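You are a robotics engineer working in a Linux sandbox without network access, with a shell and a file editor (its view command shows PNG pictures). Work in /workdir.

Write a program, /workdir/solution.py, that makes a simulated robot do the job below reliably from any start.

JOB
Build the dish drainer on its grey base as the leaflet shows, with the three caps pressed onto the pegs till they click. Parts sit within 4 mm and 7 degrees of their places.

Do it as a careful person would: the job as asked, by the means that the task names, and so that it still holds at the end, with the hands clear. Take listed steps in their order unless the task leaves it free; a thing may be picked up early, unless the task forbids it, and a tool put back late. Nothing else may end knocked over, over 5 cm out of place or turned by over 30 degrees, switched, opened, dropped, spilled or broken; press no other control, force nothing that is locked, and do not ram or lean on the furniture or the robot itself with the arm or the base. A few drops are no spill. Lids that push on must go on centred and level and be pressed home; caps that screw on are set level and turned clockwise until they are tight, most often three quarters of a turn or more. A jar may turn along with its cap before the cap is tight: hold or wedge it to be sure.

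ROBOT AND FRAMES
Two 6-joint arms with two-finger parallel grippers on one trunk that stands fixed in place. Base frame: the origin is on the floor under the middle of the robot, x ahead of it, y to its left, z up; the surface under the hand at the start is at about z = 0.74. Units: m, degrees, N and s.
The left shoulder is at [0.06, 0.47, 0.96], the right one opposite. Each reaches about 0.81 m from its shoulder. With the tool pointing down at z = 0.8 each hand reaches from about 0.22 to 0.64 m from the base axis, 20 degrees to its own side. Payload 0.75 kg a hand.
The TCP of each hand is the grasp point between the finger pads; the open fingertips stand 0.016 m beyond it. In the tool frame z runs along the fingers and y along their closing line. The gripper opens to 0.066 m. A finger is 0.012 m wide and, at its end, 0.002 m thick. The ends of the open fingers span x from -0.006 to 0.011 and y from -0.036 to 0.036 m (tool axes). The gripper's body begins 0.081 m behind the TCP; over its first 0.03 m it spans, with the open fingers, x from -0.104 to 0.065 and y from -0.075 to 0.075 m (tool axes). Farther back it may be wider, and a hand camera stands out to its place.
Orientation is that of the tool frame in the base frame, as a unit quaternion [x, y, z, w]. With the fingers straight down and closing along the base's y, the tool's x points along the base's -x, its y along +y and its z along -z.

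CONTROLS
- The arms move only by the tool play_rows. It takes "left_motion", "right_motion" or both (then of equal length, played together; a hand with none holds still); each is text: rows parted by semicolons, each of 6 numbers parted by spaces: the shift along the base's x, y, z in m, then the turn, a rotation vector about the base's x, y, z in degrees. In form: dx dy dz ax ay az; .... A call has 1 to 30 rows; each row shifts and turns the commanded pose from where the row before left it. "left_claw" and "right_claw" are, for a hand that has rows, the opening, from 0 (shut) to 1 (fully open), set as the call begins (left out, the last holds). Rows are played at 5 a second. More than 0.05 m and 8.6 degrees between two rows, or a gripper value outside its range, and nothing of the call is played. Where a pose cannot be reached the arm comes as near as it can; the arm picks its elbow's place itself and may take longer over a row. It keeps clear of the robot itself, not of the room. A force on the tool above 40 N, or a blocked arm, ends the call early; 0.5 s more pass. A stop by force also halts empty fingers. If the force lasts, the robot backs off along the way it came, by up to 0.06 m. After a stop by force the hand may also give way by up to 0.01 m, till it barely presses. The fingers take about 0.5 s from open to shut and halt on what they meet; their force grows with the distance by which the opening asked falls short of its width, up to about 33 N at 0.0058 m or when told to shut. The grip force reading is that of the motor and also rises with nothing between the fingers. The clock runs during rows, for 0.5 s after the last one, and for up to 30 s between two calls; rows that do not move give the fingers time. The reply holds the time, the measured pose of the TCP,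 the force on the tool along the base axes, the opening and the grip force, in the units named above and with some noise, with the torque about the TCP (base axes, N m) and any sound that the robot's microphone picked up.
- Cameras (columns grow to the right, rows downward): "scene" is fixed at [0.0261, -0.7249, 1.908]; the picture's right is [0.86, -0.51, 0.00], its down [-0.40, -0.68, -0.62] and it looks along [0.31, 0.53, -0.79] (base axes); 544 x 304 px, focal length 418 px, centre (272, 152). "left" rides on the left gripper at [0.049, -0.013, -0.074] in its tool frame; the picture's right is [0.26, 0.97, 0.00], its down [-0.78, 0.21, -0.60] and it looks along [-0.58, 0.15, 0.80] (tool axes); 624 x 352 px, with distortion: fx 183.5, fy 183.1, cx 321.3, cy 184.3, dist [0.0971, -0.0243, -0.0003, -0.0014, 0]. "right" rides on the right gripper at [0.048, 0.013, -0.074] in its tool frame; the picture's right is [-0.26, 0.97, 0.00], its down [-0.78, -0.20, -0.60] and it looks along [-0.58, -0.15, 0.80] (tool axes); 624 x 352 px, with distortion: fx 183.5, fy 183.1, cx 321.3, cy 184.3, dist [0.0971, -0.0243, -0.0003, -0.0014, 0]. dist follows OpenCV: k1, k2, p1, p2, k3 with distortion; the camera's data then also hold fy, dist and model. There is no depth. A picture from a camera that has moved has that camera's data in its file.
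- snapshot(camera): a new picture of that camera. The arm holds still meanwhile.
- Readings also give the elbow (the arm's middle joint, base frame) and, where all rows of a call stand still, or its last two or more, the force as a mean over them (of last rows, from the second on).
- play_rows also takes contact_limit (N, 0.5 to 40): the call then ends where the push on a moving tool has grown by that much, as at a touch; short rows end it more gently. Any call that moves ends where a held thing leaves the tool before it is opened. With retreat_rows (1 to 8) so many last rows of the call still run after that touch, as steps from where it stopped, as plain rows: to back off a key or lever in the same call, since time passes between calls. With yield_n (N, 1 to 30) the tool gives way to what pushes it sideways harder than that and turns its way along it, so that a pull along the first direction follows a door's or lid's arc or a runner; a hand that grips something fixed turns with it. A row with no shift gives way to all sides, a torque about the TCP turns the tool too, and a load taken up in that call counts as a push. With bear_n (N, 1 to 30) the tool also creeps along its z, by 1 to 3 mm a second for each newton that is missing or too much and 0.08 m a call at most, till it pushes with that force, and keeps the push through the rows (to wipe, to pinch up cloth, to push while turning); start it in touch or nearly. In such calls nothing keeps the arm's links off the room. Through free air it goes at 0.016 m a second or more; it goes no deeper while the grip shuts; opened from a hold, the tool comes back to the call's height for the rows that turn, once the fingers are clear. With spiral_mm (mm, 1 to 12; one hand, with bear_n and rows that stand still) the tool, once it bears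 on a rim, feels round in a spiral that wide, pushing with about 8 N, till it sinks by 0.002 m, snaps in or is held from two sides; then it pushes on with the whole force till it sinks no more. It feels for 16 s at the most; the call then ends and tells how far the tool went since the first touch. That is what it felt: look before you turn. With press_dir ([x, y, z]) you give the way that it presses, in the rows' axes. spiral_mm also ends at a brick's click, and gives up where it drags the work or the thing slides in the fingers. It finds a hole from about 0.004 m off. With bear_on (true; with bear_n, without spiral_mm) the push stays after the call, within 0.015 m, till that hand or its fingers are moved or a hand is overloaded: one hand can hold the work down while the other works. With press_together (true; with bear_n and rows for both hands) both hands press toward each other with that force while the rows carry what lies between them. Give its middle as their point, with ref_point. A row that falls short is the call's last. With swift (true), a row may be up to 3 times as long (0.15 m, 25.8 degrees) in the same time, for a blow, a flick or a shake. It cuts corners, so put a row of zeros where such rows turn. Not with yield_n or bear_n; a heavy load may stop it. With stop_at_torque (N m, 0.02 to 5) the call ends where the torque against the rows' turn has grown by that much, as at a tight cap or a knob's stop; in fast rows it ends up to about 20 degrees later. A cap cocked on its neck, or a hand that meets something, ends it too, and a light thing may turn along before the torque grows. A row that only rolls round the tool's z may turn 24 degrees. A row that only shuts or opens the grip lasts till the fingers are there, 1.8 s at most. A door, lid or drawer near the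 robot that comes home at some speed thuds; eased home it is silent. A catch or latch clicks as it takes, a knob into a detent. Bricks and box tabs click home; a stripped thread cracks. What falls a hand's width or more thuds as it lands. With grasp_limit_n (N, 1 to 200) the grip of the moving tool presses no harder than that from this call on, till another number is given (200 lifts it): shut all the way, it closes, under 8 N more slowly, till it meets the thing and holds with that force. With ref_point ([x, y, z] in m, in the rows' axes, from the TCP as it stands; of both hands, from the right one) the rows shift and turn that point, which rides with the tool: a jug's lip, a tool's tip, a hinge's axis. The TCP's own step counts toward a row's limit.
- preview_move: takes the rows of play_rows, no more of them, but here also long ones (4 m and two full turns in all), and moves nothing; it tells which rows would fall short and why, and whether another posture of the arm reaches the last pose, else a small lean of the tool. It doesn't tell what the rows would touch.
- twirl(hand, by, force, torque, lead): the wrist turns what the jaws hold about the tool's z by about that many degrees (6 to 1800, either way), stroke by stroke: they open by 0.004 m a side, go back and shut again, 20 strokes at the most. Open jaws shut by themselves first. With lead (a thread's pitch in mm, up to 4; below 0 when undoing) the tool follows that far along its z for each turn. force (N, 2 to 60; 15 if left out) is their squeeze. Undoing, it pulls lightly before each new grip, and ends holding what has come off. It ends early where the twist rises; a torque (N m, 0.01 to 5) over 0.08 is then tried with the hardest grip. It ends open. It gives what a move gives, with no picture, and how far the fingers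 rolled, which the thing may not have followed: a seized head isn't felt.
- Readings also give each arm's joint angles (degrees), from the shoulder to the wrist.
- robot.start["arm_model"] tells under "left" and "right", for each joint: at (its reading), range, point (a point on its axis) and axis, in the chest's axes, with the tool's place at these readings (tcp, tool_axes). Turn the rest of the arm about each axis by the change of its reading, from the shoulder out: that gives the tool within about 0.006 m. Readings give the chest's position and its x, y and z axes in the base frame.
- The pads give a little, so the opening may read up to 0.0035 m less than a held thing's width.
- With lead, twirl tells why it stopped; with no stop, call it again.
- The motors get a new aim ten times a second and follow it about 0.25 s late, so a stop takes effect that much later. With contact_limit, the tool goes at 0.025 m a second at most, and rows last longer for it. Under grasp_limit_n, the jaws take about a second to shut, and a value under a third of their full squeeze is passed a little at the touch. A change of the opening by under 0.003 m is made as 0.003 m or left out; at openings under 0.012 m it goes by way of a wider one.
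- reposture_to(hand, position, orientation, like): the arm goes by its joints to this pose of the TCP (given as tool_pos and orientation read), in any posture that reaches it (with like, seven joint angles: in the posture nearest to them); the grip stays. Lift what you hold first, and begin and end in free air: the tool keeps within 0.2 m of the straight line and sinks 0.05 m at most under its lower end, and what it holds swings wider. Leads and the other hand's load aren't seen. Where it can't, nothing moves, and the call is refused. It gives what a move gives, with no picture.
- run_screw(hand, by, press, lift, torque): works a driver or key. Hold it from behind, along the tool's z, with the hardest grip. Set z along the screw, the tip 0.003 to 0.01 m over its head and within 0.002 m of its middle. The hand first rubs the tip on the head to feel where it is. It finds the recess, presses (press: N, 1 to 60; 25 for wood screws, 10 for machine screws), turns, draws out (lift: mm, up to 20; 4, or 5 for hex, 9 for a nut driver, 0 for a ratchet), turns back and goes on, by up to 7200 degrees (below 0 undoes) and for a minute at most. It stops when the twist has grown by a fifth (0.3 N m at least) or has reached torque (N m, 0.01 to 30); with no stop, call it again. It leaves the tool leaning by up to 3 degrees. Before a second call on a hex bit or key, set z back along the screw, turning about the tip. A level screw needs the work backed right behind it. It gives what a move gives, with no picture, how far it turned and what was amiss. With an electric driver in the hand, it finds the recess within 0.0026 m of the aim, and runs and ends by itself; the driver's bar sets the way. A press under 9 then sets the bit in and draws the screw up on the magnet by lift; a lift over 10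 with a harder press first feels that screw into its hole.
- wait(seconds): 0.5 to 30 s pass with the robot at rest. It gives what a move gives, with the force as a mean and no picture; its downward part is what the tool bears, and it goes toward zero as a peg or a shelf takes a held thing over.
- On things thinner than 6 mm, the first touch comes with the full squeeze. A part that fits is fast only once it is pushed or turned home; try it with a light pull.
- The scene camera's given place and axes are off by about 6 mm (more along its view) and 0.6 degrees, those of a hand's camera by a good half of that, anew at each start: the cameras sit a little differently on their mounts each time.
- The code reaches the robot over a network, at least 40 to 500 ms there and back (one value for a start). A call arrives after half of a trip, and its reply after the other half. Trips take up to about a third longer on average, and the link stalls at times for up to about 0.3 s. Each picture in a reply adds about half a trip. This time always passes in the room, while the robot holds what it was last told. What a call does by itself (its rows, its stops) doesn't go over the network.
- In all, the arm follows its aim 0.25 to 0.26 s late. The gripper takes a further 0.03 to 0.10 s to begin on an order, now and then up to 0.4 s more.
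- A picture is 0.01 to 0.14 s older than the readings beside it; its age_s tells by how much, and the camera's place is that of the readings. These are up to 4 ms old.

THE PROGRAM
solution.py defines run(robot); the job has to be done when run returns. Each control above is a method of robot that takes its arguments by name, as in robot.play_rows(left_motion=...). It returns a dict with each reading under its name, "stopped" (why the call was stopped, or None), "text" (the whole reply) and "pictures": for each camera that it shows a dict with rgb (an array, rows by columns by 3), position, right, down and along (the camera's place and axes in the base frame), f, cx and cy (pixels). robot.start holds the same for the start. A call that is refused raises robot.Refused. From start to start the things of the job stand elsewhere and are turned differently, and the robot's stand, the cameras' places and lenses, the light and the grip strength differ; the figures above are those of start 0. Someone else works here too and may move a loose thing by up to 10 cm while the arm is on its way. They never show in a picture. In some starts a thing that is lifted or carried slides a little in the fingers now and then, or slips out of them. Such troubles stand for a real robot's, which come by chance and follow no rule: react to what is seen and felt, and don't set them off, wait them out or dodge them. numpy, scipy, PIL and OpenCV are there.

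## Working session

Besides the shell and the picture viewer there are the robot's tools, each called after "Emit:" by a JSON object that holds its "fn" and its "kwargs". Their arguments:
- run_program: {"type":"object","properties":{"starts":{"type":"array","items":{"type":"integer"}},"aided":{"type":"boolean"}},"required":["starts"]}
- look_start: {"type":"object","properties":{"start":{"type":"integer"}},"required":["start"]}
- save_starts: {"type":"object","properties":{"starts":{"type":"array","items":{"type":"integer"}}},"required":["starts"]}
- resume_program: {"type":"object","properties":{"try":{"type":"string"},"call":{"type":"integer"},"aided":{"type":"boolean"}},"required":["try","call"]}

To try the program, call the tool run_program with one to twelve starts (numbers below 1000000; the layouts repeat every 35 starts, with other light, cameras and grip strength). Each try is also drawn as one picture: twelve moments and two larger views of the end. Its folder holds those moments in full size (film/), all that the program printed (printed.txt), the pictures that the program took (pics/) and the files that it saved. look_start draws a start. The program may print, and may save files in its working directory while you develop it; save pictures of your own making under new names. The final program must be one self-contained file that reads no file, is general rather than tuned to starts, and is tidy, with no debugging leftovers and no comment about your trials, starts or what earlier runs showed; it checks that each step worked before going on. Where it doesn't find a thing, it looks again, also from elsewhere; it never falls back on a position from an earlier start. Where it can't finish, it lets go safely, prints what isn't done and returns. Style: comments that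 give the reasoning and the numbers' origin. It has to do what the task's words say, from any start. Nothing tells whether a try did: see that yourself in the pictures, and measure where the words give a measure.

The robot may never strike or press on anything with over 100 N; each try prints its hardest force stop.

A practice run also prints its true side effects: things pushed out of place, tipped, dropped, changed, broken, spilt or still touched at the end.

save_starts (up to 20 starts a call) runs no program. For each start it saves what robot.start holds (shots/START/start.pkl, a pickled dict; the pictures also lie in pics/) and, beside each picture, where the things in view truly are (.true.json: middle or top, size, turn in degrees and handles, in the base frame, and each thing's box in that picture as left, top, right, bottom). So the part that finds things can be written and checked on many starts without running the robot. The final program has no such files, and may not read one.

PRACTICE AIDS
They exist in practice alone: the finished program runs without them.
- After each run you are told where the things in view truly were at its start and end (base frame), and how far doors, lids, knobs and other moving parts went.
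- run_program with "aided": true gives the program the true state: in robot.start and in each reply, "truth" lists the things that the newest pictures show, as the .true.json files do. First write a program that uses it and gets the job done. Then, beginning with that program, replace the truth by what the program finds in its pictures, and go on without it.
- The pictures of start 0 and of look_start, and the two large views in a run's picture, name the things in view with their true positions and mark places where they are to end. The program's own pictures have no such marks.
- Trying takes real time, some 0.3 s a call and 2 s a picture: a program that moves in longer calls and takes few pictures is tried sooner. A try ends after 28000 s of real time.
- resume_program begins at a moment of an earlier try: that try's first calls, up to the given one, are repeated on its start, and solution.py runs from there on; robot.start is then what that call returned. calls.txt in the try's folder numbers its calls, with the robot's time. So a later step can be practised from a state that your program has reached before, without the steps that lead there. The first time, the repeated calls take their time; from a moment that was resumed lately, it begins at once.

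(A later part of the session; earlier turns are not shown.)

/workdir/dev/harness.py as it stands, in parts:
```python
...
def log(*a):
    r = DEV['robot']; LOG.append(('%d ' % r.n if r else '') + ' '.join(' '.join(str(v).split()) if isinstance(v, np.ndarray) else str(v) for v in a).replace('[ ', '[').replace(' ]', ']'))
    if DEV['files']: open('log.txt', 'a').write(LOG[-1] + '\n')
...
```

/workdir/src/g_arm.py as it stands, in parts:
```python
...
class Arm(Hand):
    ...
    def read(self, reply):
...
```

Emit:
{"fn": "run_program", "kwargs": {"starts": [211,212,213,182,183,184,185,186,187,188]}}

```text
start 211: the program ran to its end; ended at 1372 s after 902 calls; force stops 0; side effects: none; picture: runs/050_start211/film.png
truly, at the start (base frame, m): drainer base middle [0.542, 0.083, 0.75], turned 180.0 degrees; notched bearer middle [0.555, 0.384, 0.753], turned -79.0 degrees; notched bearer middle [0.596, 0.524, 0.753], turned 44.0 degrees; hoop rail middle [0.503, 0.23, 0.754], turned 2.0 degrees; hoop rail middle [0.564, 0.281, 0.754], turned 2.0 degrees; peg rail middle [0.558, 0.328, 0.761], turned 0.0 degrees; plate hoop middle [0.565, -0.206, 0.794], turned -85.0 degrees; plate hoop middle [0.569, -0.25, 0.794], turned -85.0 degrees; plate hoop middle [0.573, -0.294, 0.794], turned -85.0 degrees; plate hoop middle [0.576, -0.338, 0.794], turned -85.0 degrees; plate hoop middle [0.58, -0.382, 0.794], turned -85.0 degrees; glass peg middle [0.475, -0.236, 0.8], turned -85.0 degrees; glass peg middle [0.48, -0.301, 0.8], turned -85.0 degrees; glass peg middle [0.485, -0.367, 0.8], turned -85.0 degrees; cutlery cup middle [0.418, -0.115, 0.785], turned 141.0 degrees; peg cap middle [0.518, -0.445, 0.749], turned -127.0 degrees
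truly, at the end (base frame, m): drainer base middle [0.45, 0.005, 0.75], turned 178.0 degrees; notched bearer middle [0.331, 0.01, 0.759], turned 178.0 degrees; notched bearer middle [0.571, 0.001, 0.759], turned -2.0 degrees; hoop rail middle [0.448, -0.07, 0.771], turned -2.0 degrees; hoop rail middle [0.451, 0.005, 0.771], turned -2.0 degrees; peg rail middle [0.454, 0.081, 0.778], turned -2.0 degrees; plate hoop middle [0.352, -0.028, 0.817], turned -2.0 degrees; plate hoop middle [0.402, -0.03, 0.817], turned -2.0 degrees; plate hoop middle [0.45, -0.032, 0.817], turned -2.0 degrees; plate hoop middle [0.546, -0.036, 0.817], turned -2.0 degrees; plate hoop middle [0.5, -0.035, 0.817], turned -2.0 degrees; glass peg middle [0.478, 0.08, 0.823], turned 14.0 degrees; glass peg middle [0.418, 0.083, 0.823], turned 28.0 degrees; glass peg middle [0.358, 0.085, 0.823], turned 25.0 degrees; cutlery cup middle [0.562, 0.077, 0.829], turned 170.0 degrees; peg cap middle [0.478, 0.08, 0.875], turned -158.0 degrees
Trouble: the cap is not where it was
Trouble: the cap is not where it was
The drainer is built.
902 no truth calls 902 t 1371.5 cpu 187

start 212: the program ran to its end; ended at 1060 s after 770 calls; force stops 0; side effects: none; picture: runs/050_start212/film.png
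truly, at the start (base frame, m): drainer base middle [0.395, -0.008, 0.75], turned -93.0 degrees; notched bearer middle [0.408, 0.345, 0.753], turned -91.0 degrees; notched bearer middle [0.465, 0.483, 0.753], turned 148.0 degrees; hoop rail middle [0.474, 0.197, 0.754], turned -1.0 degrees; hoop rail middle [0.451, 0.258, 0.754], turned -1.0 degrees; peg rail middle [0.425, 0.3, 0.761], turned 0.0 degrees; plate hoop middle [0.497, -0.244, 0.794], turned -89.0 degrees; plate hoop middle [0.498, -0.288, 0.794], turned -89.0 degrees; plate hoop middle [0.498, -0.332, 0.794], turned -89.0 degrees; plate hoop middle [0.499, -0.376, 0.794], turned -89.0 degrees; plate hoop middle [0.5, -0.42, 0.794], turned -89.0 degrees; glass peg middle [0.404, -0.268, 0.8], turned -89.0 degrees; glass peg middle [0.405, -0.334, 0.8], turned -89.0 degrees; glass peg middle [0.406, -0.4, 0.8], turned -89.0 degrees; cutlery cup middle [0.399, -0.529, 0.785], turned 163.0 degrees; peg cap middle [0.274, -0.352, 0.749], turned 16.0 degrees
truly, at the end (base frame, m): drainer base middle [0.371, -0.034, 0.75], turned -93.0 degrees; notched bearer middle [0.378, 0.086, 0.759], turned -93.0 degrees; notched bearer middle [0.365, -0.154, 0.759], turned -93.0 degrees; hoop rail middle [0.372, -0.034, 0.771], turned -93.0 degrees; hoop rail middle [0.296, -0.03, 0.771], turned -93.0 degrees; peg rail middle [0.447, -0.038, 0.778], turned -93.0 degrees; plate hoop middle [0.336, 0.014, 0.817], turned -93.0 degrees; plate hoop middle [0.334, -0.032, 0.817], turned -93.0 degrees; plate hoop middle [0.331, -0.08, 0.817], turned -93.0 degrees; plate hoop middle [0.328, -0.128, 0.817], turned -94.0 degrees; plate hoop middle [0.339, 0.064, 0.817], turned -93.0 degrees; glass peg middle [0.452,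 0.058, 0.823], turned 12.0 degrees; glass peg middle [0.449, -0.002, 0.823], turned 12.0 degrees; glass peg middle [0.446, -0.062, 0.823], turned 13.0 degrees; cutlery cup middle [0.442, -0.146, 0.829], turned -95.0 degrees; peg cap middle [0.452, 0.058, 0.875], turned -63.0 degrees
The drainer is built.
770 no truth calls 770 t 1059.1 cpu 150

start 213: the program ran to its end; ended at 1188 s after 871 calls; force stops 0; side effects: none; picture: runs/050_start213/film.png
truly, at the start (base frame, m): drainer base middle [0.364, -0.019, 0.75], turned -93.0 degrees; notched bearer middle [0.438, 0.351, 0.753], turned -95.0 degrees; notched bearer middle [0.533, 0.445, 0.753], turned 59.0 degrees; hoop rail middle [0.43, 0.192, 0.754], turned -5.0 degrees; hoop rail middle [0.425, 0.245, 0.754], turned 0.0 degrees; peg rail middle [0.393, 0.299, 0.761], turned 1.0 degrees; plate hoop middle [0.552, -0.245, 0.794], turned -90.0 degrees; plate hoop middle [0.552, -0.289, 0.794], turned -90.0 degrees; plate hoop middle [0.552, -0.333, 0.794], turned -90.0 degrees; plate hoop middle [0.552, -0.377, 0.794], turned -90.0 degrees; plate hoop middle [0.552, -0.421, 0.794], turned -90.0 degrees; glass peg middle [0.459, -0.268, 0.8], turned -90.0 degrees; glass peg middle [0.459, -0.334, 0.8], turned -90.0 degrees; glass peg middle [0.459, -0.4, 0.8], turned -90.0 degrees; cutlery cup middle [0.485, -0.543, 0.785], turned 71.0 degrees; peg cap middle [0.383, -0.276, 0.749], turned 4.0 degrees
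truly, at the end (base frame, m): drainer base middle [0.365, -0.02, 0.75], turned -93.0 degrees; notched bearer middle [0.358, -0.14, 0.759], turned 87.0 degrees; notched bearer middle [0.373, 0.1, 0.759], turned -93.0 degrees; hoop rail middle [0.366, -0.02, 0.771], turned -93.0 degrees; hoop rail middle [0.29, -0.015, 0.771], turned 87.0 degrees; peg rail middle [0.441, -0.025, 0.778], turned -94.0 degrees; plate hoop middle [0.33, 0.028, 0.817], turned -94.0 degrees; plate hoop middle [0.328, -0.018, 0.817], turned -94.0 degrees; plate hoop middle [0.322, -0.115, 0.817], turned -94.0 degrees; plate hoop middle [0.325, -0.064, 0.817], turned -94.0 degrees; plate hoop middle [0.334, 0.08, 0.817], turned -94.0 degrees; glass peg middle [0.447, 0.071, 0.823], turned 10.0 degrees; glass peg middle [0.444, 0.011, 0.823], turned 11.0 degrees; glass peg middle [0.44, -0.049, 0.823], turned 12.0 degrees; cutlery cup middle [0.435, -0.133, 0.829], turned 112.0 degrees; peg cap middle [0.444, 0.011, 0.875], turned 119.0 degrees
Trouble: stopped in row 3 (left hand): the held thing left the tool; the commanded pose is now the measured one
Trouble: stopped in row 9 (left hand): the held thing left the tool; the commanded pose is now the measured one
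The drainer is built.
871 no truth calls 871 t 1187.6 cpu 153

start 182: the program ran to its end; ended at 1319 s after 871 calls; force stops 0; side effects: none; picture: runs/050_start182/film.png
truly, at the start (base frame, m): drainer base middle [0.564, -0.013, 0.75], turned -92.0 degrees; notched bearer middle [0.49, 0.34, 0.753], turned -92.0 degrees; notched bearer middle [0.502, 0.447, 0.753], turned -68.0 degrees; hoop rail middle [0.583, 0.199, 0.754], turned -2.0 degrees; hoop rail middle [0.525, 0.245, 0.754], turned 0.0 degrees; peg rail middle [0.641, 0.285, 0.761], turned 180.0 degrees; plate hoop middle [0.647, -0.283, 0.794], turned -100.0 degrees; plate hoop middle [0.639, -0.326, 0.794], turned -100.0 degrees; plate hoop middle [0.631, -0.37, 0.794], turned -100.0 degrees; plate hoop middle [0.624, -0.413, 0.794], turned -100.0 degrees; plate hoop middle [0.616, -0.456, 0.794], turned -100.0 degrees; glass peg middle [0.552, -0.288, 0.8], turned -100.0 degrees; glass peg middle [0.54, -0.353, 0.8], turned -100.0 degrees; glass peg middle [0.528, -0.418, 0.8], turned -100.0 degrees; cutlery cup middle [0.393, -0.081, 0.785], turned -16.0 degrees; peg cap middle [0.469, -0.396, 0.749], turned -65.0 degrees
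truly, at the end (base frame, m): drainer base middle [0.428, -0.066, 0.75], turned -92.0 degrees; notched bearer middle [0.432, 0.054, 0.759], turned -92.0 degrees; notched bearer middle [0.424, -0.186, 0.759], turned 88.0 degrees; hoop rail middle [0.428, -0.066, 0.771], turned -92.0 degrees; hoop rail middle [0.352, -0.063, 0.771], turned -92.0 degrees; peg rail middle [0.504, -0.068, 0.778], turned -92.0 degrees; plate hoop middle [0.389, -0.113, 0.817], turned -92.0 degrees; plate hoop middle [0.387, -0.16, 0.817], turned -92.0 degrees; plate hoop middle [0.393, 0.031, 0.817], turned -92.0 degrees; plate hoop middle [0.392, -0.016, 0.817], turned -92.0 degrees; plate hoop middle [0.39, -0.065, 0.817], turned -92.0 degrees; glass peg middle [0.507, 0.028, 0.823], turned -2.0 degrees; glass peg middle [0.505, -0.032, 0.823], turned -2.0 degrees; glass peg middle [0.503, -0.092, 0.823], turned -1.0 degrees; cutlery cup middle [0.5, -0.176, 0.829], turned 162.0 degrees; peg cap middle [0.507, 0.028, 0.875], turned -112.0 degrees
The drainer is built.
871 no truth calls 871 t 1318.5 cpu 144

start 183: the program ran to its end; ended at 1041 s after 715 calls; force stops 0; side effects: none; picture: runs/050_start183/film.png
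truly, at the start (base frame, m): drainer base middle [0.45, 0.106, 0.75], turned 176.0 degrees; notched bearer middle [0.392, 0.455, 0.753], turned 99.0 degrees; notched bearer middle [0.523, 0.589, 0.753], turned -73.0 degrees; hoop rail middle [0.469, 0.293, 0.754], turned 0.0 degrees; hoop rail middle [0.41, 0.338, 0.754], turned -2.0 degrees; peg rail middle [0.415, 0.389, 0.761], turned 1.0 degrees; plate hoop middle [0.51, -0.147, 0.794], turned -90.0 degrees; plate hoop middle [0.51, -0.191, 0.794], turned -90.0 degrees; plate hoop middle [0.51, -0.235, 0.794], turned -90.0 degrees; plate hoop middle [0.51, -0.279, 0.794], turned -90.0 degrees; plate hoop middle [0.51, -0.323, 0.794], turned -90.0 degrees; glass peg middle [0.417, -0.169, 0.8], turned -90.0 degrees; glass peg middle [0.417, -0.235, 0.8], turned -90.0 degrees; glass peg middle [0.417, -0.301, 0.8], turned -90.0 degrees; cutlery cup middle [0.294, -0.136, 0.785], turned -22.0 degrees; peg cap middle [0.337, -0.361, 0.749], turned -44.0 degrees
truly, at the end (base frame, m): drainer base middle [0.405, 0.033, 0.75], turned 177.0 degrees; notched bearer middle [0.525, 0.026, 0.759], turned 176.0 degrees; notched bearer middle [0.286, 0.041, 0.759], turned 176.0 degrees; hoop rail middle [0.406, 0.034, 0.771], turned -3.0 degrees; hoop rail middle [0.411, 0.11, 0.771], turned -3.0 degrees; peg rail middle [0.4, -0.043, 0.778], turned 177.0 degrees; plate hoop middle [0.504, 0.066, 0.817], turned -3.0 degrees; plate hoop middle [0.36, 0.074, 0.817], turned -4.0 degrees; plate hoop middle [0.456, 0.069, 0.817], turned -4.0 degrees; plate hoop middle [0.408, 0.072, 0.817], turned -3.0 degrees; plate hoop middle [0.312, 0.077, 0.817], turned -4.0 degrees; glass peg middle [0.496, -0.048, 0.823], turned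 -35.0 degrees; glass peg middle [0.437, -0.045, 0.823], turned -17.0 degrees; glass peg middle [0.376, -0.041, 0.823], turned 12.0 degrees; cutlery cup middle [0.292, -0.036, 0.829], turned -116.0 degrees; peg cap middle [0.437, -0.045, 0.875], turned 72.0 degrees
The drainer is built.
715 no truth calls 715 t 1040.8 cpu 157

start 184: the program ran to its end; ended at 1176 s after 857 calls; force stops 0; side effects: none; picture: runs/050_start184/film.png
truly, at the start (base frame, m): drainer base middle [0.428, 0.0, 0.75], turned -90.0 degrees; notched bearer middle [0.411, 0.372, 0.753], turned 90.0 degrees; notched bearer middle [0.41, 0.463, 0.753], turned 70.0 degrees; hoop rail middle [0.424, 0.202, 0.754], turned 1.0 degrees; hoop rail middle [0.425, 0.245, 0.754], turned 0.0 degrees; peg rail middle [0.438, 0.31, 0.761], turned -2.0 degrees; plate hoop middle [0.501, -0.218, 0.794], turned -77.0 degrees; plate hoop middle [0.511, -0.261, 0.794], turned -77.0 degrees; plate hoop middle [0.521, -0.304, 0.794], turned -77.0 degrees; plate hoop middle [0.53, -0.347, 0.794], turned -77.0 degrees; plate hoop middle [0.54, -0.39, 0.794], turned -77.0 degrees; glass peg middle [0.415, -0.26, 0.8], turned -77.0 degrees; glass peg middle [0.43, -0.325, 0.8], turned -77.0 degrees; glass peg middle [0.445, -0.389, 0.8], turned -77.0 degrees; cutlery cup middle [0.311, -0.291, 0.785], turned 147.0 degrees; peg cap middle [0.341, -0.426, 0.749], turned -170.0 degrees
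truly, at the end (base frame, m): drainer base middle [0.367, -0.028, 0.75], turned -91.0 degrees; notched bearer middle [0.369, 0.092, 0.759], turned 89.0 degrees; notched bearer middle [0.365, -0.148, 0.759], turned -91.0 degrees; hoop rail middle [0.367, -0.028, 0.771], turned -91.0 degrees; hoop rail middle [0.291, -0.027, 0.771], turned -91.0 degrees; peg rail middle [0.443, -0.028, 0.778], turned -91.0 degrees; plate hoop middle [0.331, 0.021, 0.817], turned -91.0 degrees; plate hoop middle [0.33, -0.027, 0.817], turned -91.0 degrees; plate hoop middle [0.328, -0.075, 0.817], turned -91.0 degrees; plate hoop middle [0.328, -0.123, 0.817], turned -91.0 degrees; plate hoop middle [0.331, 0.071, 0.817], turned -91.0 degrees; glass peg middle [0.445, 0.068, 0.823], turned 30.0 degrees; glass peg middle [0.443, 0.008, 0.823], turned 29.0 degrees; glass peg middle [0.443, -0.053, 0.823], turned 31.0 degrees; cutlery cup middle [0.442, -0.136, 0.829], turned 70.0 degrees; peg cap middle [0.443, -0.053, 0.875], turned -35.0 degrees
The drainer is built.
857 no truth calls 857 t 1175.4 cpu 178

start 185: the program ran to its end; ended at 1298 s after 900 calls; force stops 0; side effects: none; picture: runs/050_start185/film.png
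truly, at the start (base frame, m): drainer base middle [0.567, 0.044, 0.75], turned -89.0 degrees; notched bearer middle [0.581, 0.409, 0.753], turned -102.0 degrees; notched bearer middle [0.525, 0.502, 0.753], turned 78.0 degrees; hoop rail middle [0.516, 0.237, 0.754], turned 0.0 degrees; hoop rail middle [0.547, 0.295, 0.754], turned -5.0 degrees; peg rail middle [0.525, 0.35, 0.761], turned 0.0 degrees; plate hoop middle [0.647, -0.238, 0.794], turned -90.0 degrees; plate hoop middle [0.647, -0.282, 0.794], turned -90.0 degrees; plate hoop middle [0.648, -0.326, 0.794], turned -90.0 degrees; plate hoop middle [0.648, -0.37, 0.794], turned -90.0 degrees; plate hoop middle [0.648, -0.414, 0.794], turned -90.0 degrees; glass peg middle [0.554, -0.261, 0.8], turned -90.0 degrees; glass peg middle [0.555, -0.327, 0.8], turned -90.0 degrees; glass peg middle [0.555, -0.393, 0.8], turned -90.0 degrees; cutlery cup middle [0.399, -0.257, 0.785], turned -142.0 degrees; peg cap middle [0.6, -0.162, 0.749], turned -84.0 degrees
truly, at the end (base frame, m): drainer base middle [0.445, -0.033, 0.75], turned -90.0 degrees; notched bearer middle [0.446, -0.152, 0.759], turned -90.0 degrees; notched bearer middle [0.445, 0.088, 0.759], turned 90.0 degrees; hoop rail middle [0.446, -0.032, 0.771], turned -90.0 degrees; hoop rail middle [0.37, -0.033, 0.771], turned -90.0 degrees; peg rail middle [0.522, -0.032, 0.778], turned -90.0 degrees; plate hoop middle [0.409, -0.129, 0.817], turned -90.0 degrees; plate hoop middle [0.408, -0.078, 0.817], turned -90.0 degrees; plate hoop middle [0.408, -0.032, 0.817], turned -90.0 degrees; plate hoop middle [0.408, 0.016, 0.817], turned -90.0 degrees; plate hoop middle [0.408, 0.061, 0.817], turned -90.0 degrees; glass peg middle [0.521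, 0.064, 0.823], turned 15.0 degrees; glass peg middle [0.522, 0.005, 0.823], turned 16.0 degrees; glass peg middle [0.522, -0.056, 0.823], turned 15.0 degrees; cutlery cup middle [0.522, -0.14, 0.829], turned -67.0 degrees; peg cap middle [0.522, 0.005, 0.875], turned -24.0 degrees
The drainer is built.
900 no truth calls 900 t 1297.2 cpu 176

start 186: the program ran to its end; ended at 1112 s after 856 calls; force stops 0; side effects: none; picture: runs/050_start186/film.png
truly, at the start (base frame, m): drainer base middle [0.411, 0.072, 0.75], turned 177.0 degrees; notched bearer middle [0.442, 0.409, 0.753], turned -89.0 degrees; notched bearer middle [0.511, 0.513, 0.753], turned 125.0 degrees; hoop rail middle [0.465, 0.247, 0.754], turned -2.0 degrees; hoop rail middle [0.425, 0.295, 0.754], turned 0.0 degrees; peg rail middle [0.438, 0.361, 0.761], turned 3.0 degrees; plate hoop middle [0.554, -0.159, 0.794], turned -92.0 degrees; plate hoop middle [0.553, -0.203, 0.794], turned -92.0 degrees; plate hoop middle [0.551, -0.247, 0.794], turned -92.0 degrees; plate hoop middle [0.55, -0.291, 0.794], turned -92.0 degrees; plate hoop middle [0.549, -0.335, 0.794], turned -92.0 degrees; glass peg middle [0.461, -0.178, 0.8], turned -92.0 degrees; glass peg middle [0.458, -0.244, 0.8], turned -92.0 degrees; glass peg middle [0.456, -0.31, 0.8], turned -92.0 degrees; cutlery cup middle [0.34, -0.294, 0.785], turned -138.0 degrees; peg cap middle [0.262, -0.319, 0.749], turned 56.0 degrees
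truly, at the end (base frame, m): drainer base middle [0.388, 0.022, 0.75], turned 176.0 degrees; notched bearer middle [0.507, 0.015, 0.759], turned -4.0 degrees; notched bearer middle [0.268, 0.029, 0.759], turned -4.0 degrees; hoop rail middle [0.388, 0.022, 0.771], turned -4.0 degrees; hoop rail middle [0.393, 0.098, 0.771], turned -4.0 degrees; peg rail middle [0.382, -0.054, 0.778], turned 177.0 degrees; plate hoop middle [0.438, 0.057, 0.817], turned -4.0 degrees; plate hoop middle [0.344, 0.062, 0.817], turned -4.0 degrees; plate hoop middle [0.486, 0.054, 0.817], turned -4.0 degrees; plate hoop middle [0.295, 0.065, 0.817], turned -4.0 degrees; plate hoop middle [0.39, 0.06, 0.817], turned -4.0 degrees; glass peg middle [0.478, -0.06, 0.823], turned -34.0 degrees; glass peg middle [0.419, -0.056, 0.823], turned -34.0 degrees; glass peg middle [0.358, -0.052, 0.823], turned -17.0 degrees; cutlery cup middle [0.274, -0.048, 0.829], turned -157.0 degrees; peg cap middle [0.419, -0.056, 0.875], turned -176.0 degrees
Trouble: the bearer is not home
Trouble: the hoop rail is not where it was
Trouble: no room to set the hoop as it is held
The drainer is built.
856 no truth calls 856 t 1112.0 cpu 186

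start 187: the program ran to its end; ended at 853 s after 654 calls; force stops 0; side effects: none; picture: runs/050_start187/film.png
truly, at the start (base frame, m): drainer base middle [0.389, -0.059, 0.75], turned -87.0 degrees; notched bearer middle [0.45, 0.352, 0.753], turned -97.0 degrees; notched bearer middle [0.351, 0.444, 0.753], turned 83.0 degrees; hoop rail middle [0.413, 0.151, 0.754], turned -3.0 degrees; hoop rail middle [0.421, 0.206, 0.754], turned 1.0 degrees; peg rail middle [0.429, 0.266, 0.761], turned 0.0 degrees; plate hoop middle [0.54, -0.287, 0.794], turned -86.0 degrees; plate hoop middle [0.543, -0.331, 0.794], turned -86.0 degrees; plate hoop middle [0.546, -0.374, 0.794], turned -86.0 degrees; plate hoop middle [0.549, -0.418, 0.794], turned -86.0 degrees; plate hoop middle [0.552, -0.462, 0.794], turned -86.0 degrees; glass peg middle [0.449, -0.315, 0.8], turned -86.0 degrees; glass peg middle [0.453, -0.381, 0.8], turned -86.0 degrees; glass peg middle [0.458, -0.447, 0.8], turned -86.0 degrees; cutlery cup middle [0.313, -0.281, 0.785], turned 21.0 degrees; peg cap middle [0.325, -0.538, 0.749], turned -95.0 degrees
truly, at the end (base frame, m): drainer base middle [0.389, -0.059, 0.75], turned -87.0 degrees; notched bearer middle [0.383, 0.061, 0.759], turned -87.0 degrees; notched bearer middle [0.396, -0.179, 0.759], turned 93.0 degrees; hoop rail middle [0.39, -0.059, 0.771], turned -87.0 degrees; hoop rail middle [0.314, -0.063, 0.771], turned -87.0 degrees; peg rail middle [0.465, -0.055, 0.778], turned -87.0 degrees; plate hoop middle [0.347, 0.035, 0.817], turned -87.0 degrees; plate hoop middle [0.349, -0.013, 0.817], turned -87.0 degrees; plate hoop middle [0.354, -0.109, 0.817], turned -87.0 degrees; plate hoop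 middle [0.357, -0.157, 0.817], turned -87.0 degrees; plate hoop middle [0.352, -0.061, 0.817], turned -87.0 degrees; glass peg middle [0.466, -0.079, 0.823], turned -115.0 degrees; glass peg middle [0.463, -0.019, 0.823], turned -132.0 degrees; glass peg middle [0.46, 0.041, 0.823], turned -117.0 degrees; cutlery cup middle [0.472, -0.163, 0.829], turned -51.0 degrees; peg cap middle [0.46, 0.041, 0.875], turned 114.0 degrees
The drainer is built.
654 no truth calls 654 t 852.3 cpu 129

start 188: the program ran to its end; ended at 1255 s after 850 calls; force stops 0; side effects: none; picture: runs/050_start188/film.png
truly, at the start (base frame, m): drainer base middle [0.403, -0.021, 0.75], turned -97.0 degrees; notched bearer middle [0.486, 0.396, 0.753], turned -86.0 degrees; notched bearer middle [0.339, 0.473, 0.753], turned -84.0 degrees; hoop rail middle [0.403, 0.195, 0.754], turned 3.0 degrees; hoop rail middle [0.375, 0.245, 0.754], turned 0.0 degrees; peg rail middle [0.406, 0.294, 0.761], turned -3.0 degrees; plate hoop middle [0.441, -0.263, 0.794], turned -97.0 degrees; plate hoop middle [0.436, -0.307, 0.794], turned -97.0 degrees; plate hoop middle [0.431, -0.351, 0.794], turned -97.0 degrees; plate hoop middle [0.426, -0.394, 0.794], turned -97.0 degrees; plate hoop middle [0.421, -0.438, 0.794], turned -97.0 degrees; glass peg middle [0.346, -0.274, 0.8], turned -97.0 degrees; glass peg middle [0.339, -0.34, 0.8], turned -97.0 degrees; glass peg middle [0.331, -0.405, 0.8], turned -97.0 degrees; cutlery cup middle [0.293, -0.523, 0.785], turned -14.0 degrees; peg cap middle [0.24, 0.019, 0.749], turned 131.0 degrees
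truly, at the end (base frame, m): drainer base middle [0.389, -0.041, 0.75], turned -96.0 degrees; notched bearer middle [0.376, -0.159, 0.759], turned 84.0 degrees; notched bearer middle [0.401, 0.079, 0.759], turned 84.0 degrees; hoop rail middle [0.389, -0.04, 0.771], turned -96.0 degrees; hoop rail middle [0.313, -0.032, 0.771], turned -96.0 degrees; peg rail middle [0.464, -0.048, 0.778], turned -96.0 degrees; plate hoop middle [0.355, 0.012, 0.817], turned -96.0 degrees; plate hoop middle [0.35, -0.038, 0.817], turned -96.0 degrees; plate hoop middle [0.341, -0.13, 0.817], turned -96.0 degrees; plate hoop middle [0.346, -0.086, 0.817], turned -96.0 degrees; plate hoop middle [0.361, 0.059, 0.817], turned -96.0 degrees; glass peg middle [0.474, 0.048, 0.823], turned -6.0 degrees; glass peg middle [0.468, -0.012, 0.823], turned 9.0 degrees; glass peg middle [0.461, -0.072, 0.823], turned 9.0 degrees; cutlery cup middle [0.453, -0.155, 0.829], turned 130.0 degrees; peg cap middle [0.474, 0.048, 0.875], turned -87.0 degrees
The drainer is built.
850 no truth calls 850 t 1254.6 cpu 194
```

```bash
cd /workdir; cat tmp/j47.py | cut -c1-220 | head -40; echo ------; cat tmp/e47.py; ls runs | grep 050
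```

```text
import numpy as np
# true end positions (mm) and headings from the reply: base, 2 bearers, 2 hoop rails, peg rail, 5 hoops, 3 pegs, cup, cap
D={162:"387 -61 -89;385 59 -89;388 -181 91;387 -61 -89;311 -62 91;463 -60 -89;347 35 -89;349 -14 -89;350 -156 -89;349 -62 -89;350 -109 -89;462 -24;463 -84;461 36;465 -168;462 -24",
163:"490 125 -90;490 245 -90;490 5 90;490 125 -90;414 124 -90;566 124 -90;452 29 -90;452 77 -90;452 124 -90;452 218 -90;452 173 -90;567 220;566 100;566 160;566 16;566 160",
164:"447 -70 -89;446 50 -89;450 -190 -89;448 -71 -89;372 -72 -89;524 -69 -89;412 -166 -89;408 26 -89;409 -21 -89;410 -72 -89;411 -119 -89;522 28;524 -93;523 -33;526 -177;523 -33",
165:"453 115 -85;444 235 -85;463 -5 -85;378 109 -86;453 115 -86;529 121 -85;423 18 -85;419 65 -85;416 112 -85;408 208 -85;412 158 -85;526 157;521 216;531 97;538 13;526 157",
166:"396 44 -5;277 54 175;516 34 -5;397 44 -5;403 119 -5;390 -32 175;494 73 -5;306 89 -5;449 78 -5;402 81 -5;350 85 -5;486 -40;366 -30;426 -35;282 -23;486 -40",
167:"368 120 -87;363 239 93;374 -1 93;293 116 -87;369 120 -87;445 122 -87;328 165 93;326 214 -87;332 70 -87;335 22 -87;331 118 -87;440 219;443 158;446 99;450 15;446 99",
168:"396 -33 -6;516 -44 -6;277 -21 174;397 -33 -6;404 43 -5;390 -109 175;305 15 -6;353 10 -6;402 5 -6;496 -4 -6;448 1 -6;485 -118;366 -106;425 -112;283 -98;425 -112",
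169:"392 42 90;392 -78 90;393 161 -90;392 42 -90;316 42 -90;468 41 -90;355 42 -90;354 -5 -90;355 -56 -90;355 90 -90;354 140 -90;468 137;468 77;468 17;468 -67;468 137",
170:"456 105 -83;443 224 97;470 -15 97;457 104 -83;381 96 -83;532 114 -83;425 52 -84;430 3 -84;419 100 -83;414 149 -84;409 196 -84;535 90;528 150;521 209;545 6;528 150",
171:"441 -46 88;437 -166 88;445 74 -92;441 -46 -92;365 -43 -92;517 -48 -92;402 -93 -92;400 -141 -92;404 -45 -92;405 3 -92;407 51 -92;520 48;518 -12;516 -72;514 -156;520 48"}
pegs=[(x,76) for x in(-96,-36,24)]
S=[[(-120,0),(120,0)]]*2+[[(0,-76),(0,0)]]*2+[[(0,76)]]+[[(48*i,-38) for i in range(-2,3)]]*5+[pegs]*3+[[(108,76)],pegs]
N='bb'+'rrR'+'h'*5+'ppp'+'Cc'
for s,t in D.items():
    P=[np.array(p.split(),float) for p in t.split(';')]; b=P[0]; d=P[1][:2]-P[2][:2]; out=[]
    line=np.degrees(np.arctan2(d[1],d[0])); yaw=b[2]+np.clip((line-b[2]+90)%180-90,-.5,.5)
    for a in np.radians([yaw,yaw+180]):
        R=np.array([[np.cos(a),np.sin(a)],[-np.sin(a),np.cos(a)]])
        out.append([min(np.linalg.norm(R@(p[:2]-b[:2])-q) for q in seats) for p,seats in zip(P[1:],S)])
    e=min(out,key=sum); turn=max(abs((p[2]-b[2]+90)%180-90) for p in P[1:] if len(p)>2)
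    print(s,'worst %.1f mm (%s), turn %.0f deg |'%(max(e),N[int(np.argmax(e))],turn),' '.join('%s%.1f'%x for x in zip(N,e)))
------
import cv2,glob,numpy as np,json
B={162:(387,-61),163:(490,125),164:(447,-70),165:(453,115),166:(396,44),167:(368,120),168:(396,-33),169:(392,42),170:(456,105),171:(441,-46)}
ims=[]
for s,b in B.items():
    f=sorted(glob.glob(f'/workdir/runs/047_start{s}/film/*.png'))[-1]; im=cv2.imread(f)
    c=json.load(open(f'/workdir/runs/047_start{s}/pics/000_scene.json')) if glob.glob(f'/workdir/runs/047_start{s}/pics/000_scene.json') else json.load(open('/workdir/start0/pics/000_scene.json'))
    d=np.array([b[0]/1000,b[1]/1000,.8])-c['position']; k=im.shape[1]/544
    u=(c['cx']+c['f']*(d@c['right'])/(d@c['along']))*k; v=(c['cy']+c['f']*(d@c['down'])/(d@c['along']))*k
    r=int(62*k); crop=cv2.getRectSubPix(im,(2*r,2*r),(float(u),float(v)))
    crop=cv2.resize(crop,(390,390),interpolation=cv2.INTER_CUBIC); cv2.putText(crop,str(s),(5,22),0,.7,(0,255,255),2); ims.append(crop)
print(im.shape); cv2.imwrite('/workdir/tmp/m.jpg',np.vstack([np.hstack(ims[:5]),np.hstack(ims[5:])]),[1,92])
050_start182
050_start183
050_start184
050_start185
050_start186
050_start187
050_start188
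050_start211
050_start212
050_start213
```

```bash
cd /workdir; for s in 211 213 186; do echo == $s; grep -nE -B4 -A3 "TROUBLE" runs/050_start$s/log.txt | grep -v confirm | cut -c1-190; done; echo; grep -c "thud" runs/050_start*/log.txt; grep -h "END" runs/050_start188/log.txt
```

```text
== 211
497-688 PICK right cap [0.518 -0.446 0.74] reach 0.482 lean 36 q456 -38 66 129
498-692    see [0.3 -0.1 -0.1] cap [-0. 0. 0. -0. 0. -0.] 16/1.00 c1.00 tray
499-694    see [0.1 -0.6 -0.] cap [-0. 0. -0. -0. 0. 0.] 13/0.75 c0.78 tray
500-698    see [-0.1 -0.2 -0.2] cap [-0. 0. -0. 0. -0. -0.] 11/0.31 c0.40 tray ODD cap 11/0.31 c1048/0.40
501:698 TROUBLE the cap is not where it was 
502-698 CK trouble t None
503-699 SEARCH close ('cap', array([0.518, -0.446,  0.74]))
504-708    see [0.3 0.3 0.] tray
--
537-708 PICK right cap [0.518 -0.445 0.74] reach 0.482 lean 36 q456 -38 66 129
538-710    see [0.3 -0.4 -0.2] cap [-0. -0.3 -0. -0. -0. 0.] 16/1.00 c1.00 tray
539-712    see [0.2 -0.5 -0.1] cap [-0. 0.2 -0. -0. 0. 0.] 13/0.83 c0.79 tray
540-714    see [-0.1 0.1 -0.] cap [0. 0. 0. -0. 0. 0.] 12/0.27 c0.39 tray ODD cap 12/0.27 c976/0.39
541:714 TROUBLE the cap is not where it was 
542-714 CK trouble t None
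543-715 SEARCH close ('cap', array([0.518, -0.446,  0.74]))
544-724    see [0.3 0.1 -0.1] tray
== 213
100-123   shut 0.019 [-0.6 -0.5 -0.9 0.1 -0. -0.5]
101-125    see [0. -0. 0.1] bearer [-0.1 -0.3 -0.1 -0.1 0.2 0.1] 42/0.87 c1.00 tray
102-125 PLACE left bearer [0.363 0.096 0.746] reach 0.481 lean 0 q456 -0 53 -46
103-126   !! stopped in row 3 (left hand): the held thing left the tool; the commanded pose is now the measured one
104:126 TROUBLE stopped in row 3 (left hand): the held thing left the tool; the commanded pose is now the measured one 
105-126 CK trouble t 215.5
106-128 SEARCH close ('bearer', array([0.531, 0.442, 0.814]))
107-137    see [-0.3 0.2 0.2] tray
--
221-287   shut 0.0215 [0.4 -1.1 -0.4 -0.1 -0. 0.4]
222-289    see [-0.1 -0.1 0.1] hoop rail [-0.2 -0. -0.1 0.3 -0.1 -0.4] 50/0.90 c1.00 tray
223-289 PLACE left hoop rail [0.278 -0.017 0.757] reach 0.513 lean 0 q456 -0 60 29
224-291   !! stopped in row 9 (left hand): the held thing left the tool; the commanded pose is now the measured one
225:291 TROUBLE stopped in row 9 (left hand): the held thing left the tool; the commanded pose is now the measured one 
226-291 CK trouble t 440.7
227-293 SEARCH close ('hoop rail', array([0.34 , 0.085, 0.81]))
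228-302    see [0.4 -0.2 0.3] tray
== 186
185-126   home [0.6 -2.6 2.2] 3.4
186-130    see [-0.1 -0. 0.1] bearer [0.1 0.7 0.9 -0.2 -0.5 0.2] 40/0.72 c1.00 tray
187-130    WIDE [43.48 0.84] [1.8 -0.2 3.4 0.8 -3.5 -0.3]
188-130   END [1.9 0.5 4.3 0.6 -4. -0.1]
189:130 TROUBLE the bearer is not home 
190-130 CK trouble t None
191-131 CK bearer t 209.3
192-131 route bearer 0.4
--
254-234 CK hoop rail t None
255-234 route hoop rail 0.4
256-234 PICK left hoop rail [0.431 0.294 0.74] reach 0.411 lean 0 q456 0 42 -25
257-238    see [-0.3 0.1 -0.1] hoop rail [0. 0. 0. -0. -0. 0.] 44/0.06 c0.00 tray ODD hoop rail 44/0.06 c7228/0.00
258:238 TROUBLE the hoop rail is not where it was 
259-238 CK trouble t None
260-239 SEARCH close ('hoop rail', array([0.431, 0.294, 0.74]))
261-248    see [0.2 0.2 -0.4] tray
--
403-418   show [0.007 -0.021 0.] 0.38 2.85
404-421    see [0.1 0.4 0.2] hoop [0. 0.2 0. 0.1 -0. 0.] 14/1.00 c1.00 tray
405-425    see [0.4 -0.1 -0.1] tray
406-425   EXAMINE hoop 7.5 [1. -0. 1.2 1.1 -13. -0.1] was [1.2 0. 0.8 -3. -11.4 0.6]
407:425 TROUBLE no room to set the hoop as it is held 
408-425 CK trouble t None
409-428    see [0.1 -0. -0.2] tray
410-428   EXAMINE hoop 10.0 [0.1 0.1 -0. 0.5 0. 0.] was [0. 0. 0. 0.3 -0. 0.]

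runs/050_start182/log.txt:0
runs/050_start183/log.txt:0
runs/050_start184/log.txt:0
runs/050_start185/log.txt:0
runs/050_start186/log.txt:0
runs/050_start187/log.txt:0
runs/050_start188/log.txt:0
runs/050_start211/log.txt:0
runs/050_start212/log.txt:0
runs/050_start213/log.txt:0
59   END [-0.2 0.3 0.3 0. 0. -0.]
120   END [-0.6 0.6 0.4 -0.7 -0.5 -0.]
158   END [0.1 0.1 -0.5 -0. 0.2 -0.3]
208   END [0.2 0.6 -0.6 -0.4 -0. -0.1]
234   END [0.1 0.5 -0.1 0.1 0.2 0.]
275   END [0.2 0.3 -0. 0.2 0.2 0.]
311   END [-0.4 0.2 -0.1 0.1 0.2 -0.]
405   END [0.1 -0.1 0.8 0.2 0. 0.1]
490   END [-0.1 -0.1 0.7 -0.1 -0. -0.3]
524   END [-0.1 -1.3 0.5 1.6 -0.1 -0.4]
562   END [0. 1.5 0.3 -1.7 0. 0.]
592   END [0. -1.3 0.9 1.7 -0.1 -0.4]
624   END [0. -0.1 0.2 0.1 0.1 0.]
671   END [-0. -0.1 0.1 0. -0. 0.]
702   END [0.3 -0.1 -0.3 0.3 0. 0.]
739   END [-0.3 0.2 1.3 -0.1 -0.1 -0.]
773   END [-0.8 0.7 1.4 0.1 -0.2 -0.]
802   END [0.2 0.9 0.4 -0.1 0.2 -0.]
828   END [-0.1 -0.1 1.1 0. -0.1 0.]
```

```bash
cd /workdir; export OMP_NUM_THREADS=1; python3 - <<'E'
s=open('tmp/j47.py').read()
D='''D={211:"450 5 178;331 10 178;571 1 -2;448 -70 -2;451 5 -2;454 81 -2;352 -28 -2;402 -30 -2;450 -32 -2;546 -36 -2;500 -35 -2;478 80;418 83;358 85;562 77;478 80",
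212:"371 -34 -93;378 86 -93;365 -154 -93;372 -34 -93;296 -30 -93;447 -38 -93;336 14 -93;334 -32 -93;331 -80 -93;328 -128 -94;339 64 -93;452 58;449 -2;446 -62;442 -146;452 58",
213:"365 -20 -93;358 -140 87;373 100 -93;366 -20 -93;290 -15 87;441 -25 -94;330 28 -94;328 -18 -94;322 -115 -94;325 -64 -94;334 80 -94;447 71;444 11;440 -49;435 -133;444 11",
182:"428 -66 -92;432 54 -92;424 -186 88;428 -66 -92;352 -63 -92;504 -68 -92;389 -113 -92;387 -160 -92;393 31 -92;392 -16 -92;390 -65 -92;507 28;505 -32;503 -92;500 -176;507 28",
183:"405 33 177;525 26 176;286 41 176;406 34 -3;411 110 -3;400 -43 177;504 66 -3;360 74 -4;456 69 -4;408 72 -3;312 77 -4;496 -48;437 -45;376 -41;292 -36;437 -45",
184:"367 -28 -91;369 92 89;365 -148 -91;367 -28 -91;291 -27 -91;443 -28 -91;331 21 -91;330 -27 -91;328 -75 -91;328 -123 -91;331 71 -91;445 68;443 8;443 -53;442 -136;443 -53",
185:"445 -33 -90;446 -152 -90;445 88 90;446 -32 -90;370 -33 -90;522 -32 -90;409 -129 -90;408 -78 -90;408 -32 -90;408 16 -90;408 61 -90;521 64;522 5;522 -56;522 -140;522 5",
186:"388 22 176;507 15 -4;268 29 -4;388 22 -4;393 98 -4;382 -54 177;438 57 -4;344 62 -4;486 54 -4;295 65 -4;390 60 -4;478 -60;419 -56;358 -52;274 -48;419 -56",
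187:"389 -59 -87;383 61 -87;396 -179 93;390 -59 -87;314 -63 -87;465 -55 -87;347 35 -87;349 -13 -87;354 -109 -87;357 -157 -87;352 -61 -87;466 -79;463 -19;460 41;472 -163;460 41",
188:"389 -41 -96;376 -159 84;401 79 84;389 -40 -96;313 -32 -96;464 -48 -96;355 12 -96;350 -38 -96;341 -130 -96;346 -86 -96;361 59 -96;474 48;468 -12;461 -72;453 -155;474 48"}
'''
open('tmp/j50.py','w').write('import numpy as np\n'+D+s[s.index('pegs=['):])
e=open('tmp/e47.py').read()
a=e.index('B={'); b=e.index('\n',a)
open('tmp/e50.py','w').write((e[:a]+'B={211:(450,5),212:(371,-34),213:(365,-20),182:(428,-66),183:(405,33),184:(367,-28),185:(445,-33),186:(388,22),187:(389,-59),188:(389,-41)}'+e[b:]).replace('047_','050_'))
E
python3 tmp/j50.py; python3 tmp/e50.py; grep -c "^[0-9]* *!! heard: snap" runs/050_start*/log.txt; python3 - <<'E'
import pickle,glob,numpy as np
for run in sorted(glob.glob('/workdir/runs/050_start*')):
    L=pickle.load(open(run+'/log.pkl','rb')); out=[]
    for i,(n,name,kw,r) in enumerate(L):
        if name=='play_rows' and 'heard' in r['text'] and 'snap' in r['text'].split('heard')[-1][:20]:
            h='right' if 'right_motion' in kw else 'left'
            z=[L[j][3].get(h+'_tool_pos',[0,0,np.nan])[2] for j in range(i,min(i+4,len(L)))]
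            out.append((np.diff(z)*1000).round(1).tolist())
    print(run[-12:],out)
E
```

```text
211 worst 3.5 mm (h), turn 0 deg | b1.0 b1.2 r1.3 r1.0 R1.2 h1.5 h1.8 h1.7 h1.6 h3.5 p1.2 p1.3 p1.2 C1.2 c1.2
212 worst 2.0 mm (h), turn 1 deg | b0.5 b0.5 r1.0 r0.9 R0.2 h2.0 h0.9 h0.6 h0.2 h0.8 p0.3 p0.2 p0.4 C1.0 c0.3
213 worst 2.2 mm (h), turn 1 deg | b0.4 b0.7 r1.0 r0.9 R0.4 h2.2 h1.0 h1.7 h1.8 h2.1 p0.3 p1.0 p0.7 C0.9 c1.0
182 worst 0.9 mm (h), turn 0 deg | b0.1 b0.1 r0.0 r0.5 R0.5 h0.6 h0.7 h0.3 h0.9 h0.3 p0.6 p0.6 p0.5 C0.6 c0.6
183 worst 1.8 mm (r), turn 1 deg | b0.4 b1.0 r1.4 r1.8 R0.4 h1.3 h0.6 h1.3 h1.3 h0.5 p0.7 p0.7 p0.6 C0.6 c0.7
184 worst 2.4 mm (h), turn 0 deg | b0.0 b0.0 r0.0 r0.3 R1.3 h1.3 h1.1 h0.4 h0.7 h2.4 p1.3 p1.4 p0.5 C1.5 c0.5
185 worst 3.3 mm (h), turn 0 deg | b1.1 b1.1 r1.4 r1.0 R1.2 h1.6 h3.3 h1.5 h1.7 h2.3 p0.8 p2.0 p1.1 C0.9 c2.0
186 worst 1.8 mm (h), turn 1 deg | b0.8 b0.4 r0.0 r0.4 R1.4 h0.2 h1.8 h0.2 h0.9 h0.3 p1.2 p0.3 p1.5 C1.7 c0.3
187 worst 1.3 mm (C), turn 0 deg | b0.5 b0.5 r1.0 r0.9 R0.2 h1.2 h0.6 h0.3 h0.8 h0.9 p0.2 p0.1 p0.3 C1.3 c0.3
188 worst 2.5 mm (h), turn 0 deg | b1.4 b0.8 r1.0 r1.1 R1.1 h1.8 h1.5 h2.5 h1.2 h0.6 p1.6 p1.2 p1.3 C1.4 c1.6
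(400, 640, 3)
runs/050_start182/log.txt:3
runs/050_start183/log.txt:3
runs/050_start184/log.txt:3
runs/050_start185/log.txt:3
runs/050_start186/log.txt:3
runs/050_start187/log.txt:3
runs/050_start188/log.txt:3
runs/050_start211/log.txt:3
runs/050_start212/log.txt:3
runs/050_start213/log.txt:3
050_start182 [[1.7, 0.1, 0.1], [0.2, 0.2, -1.0], [0.9, 0.1, 0.0]]
050_start183 [[0.7, 0.2, 0.5], [0.7, 0.0, 0.2], [0.7, 0.1, -0.1]]
050_start184 [[0.5, 0.2, 1.0], [0.5, 0.2, 0.8], [0.3, 0.4, 0.2]]
050_start185 [[0.7, 0.1, 0.2], [0.4, 0.0, 0.0], [2.8, 1.9, 0.5]]
050_start186 [[1.4, 1.3, 1.0], [0.5, 0.0, 0.0], [0.0, 0.3, 0.4]]
050_start187 [[0.9, 0.7, 0.8], [0.6, 0.1, 0.8], [0.5, 0.1, 0.2]]
050_start188 [[1.1, -0.2, -0.4], [0.7, 0.1, 0.1], [0.7, 0.2, 0.1]]
050_start211 [[0.7, 1.4, 0.7], [0.7, -0.1, -0.5], [0.2, 0.2, 0.1]]
050_start212 [[0.5, 0.0, -0.1], [0.3, 0.2, 0.1], [0.9, 0.2, 0.2]]
050_start213 [[2.8, 6.6, -4.4], [0.6, 0.9, 0.2], [0.8, 0.1, 0.3]]
```

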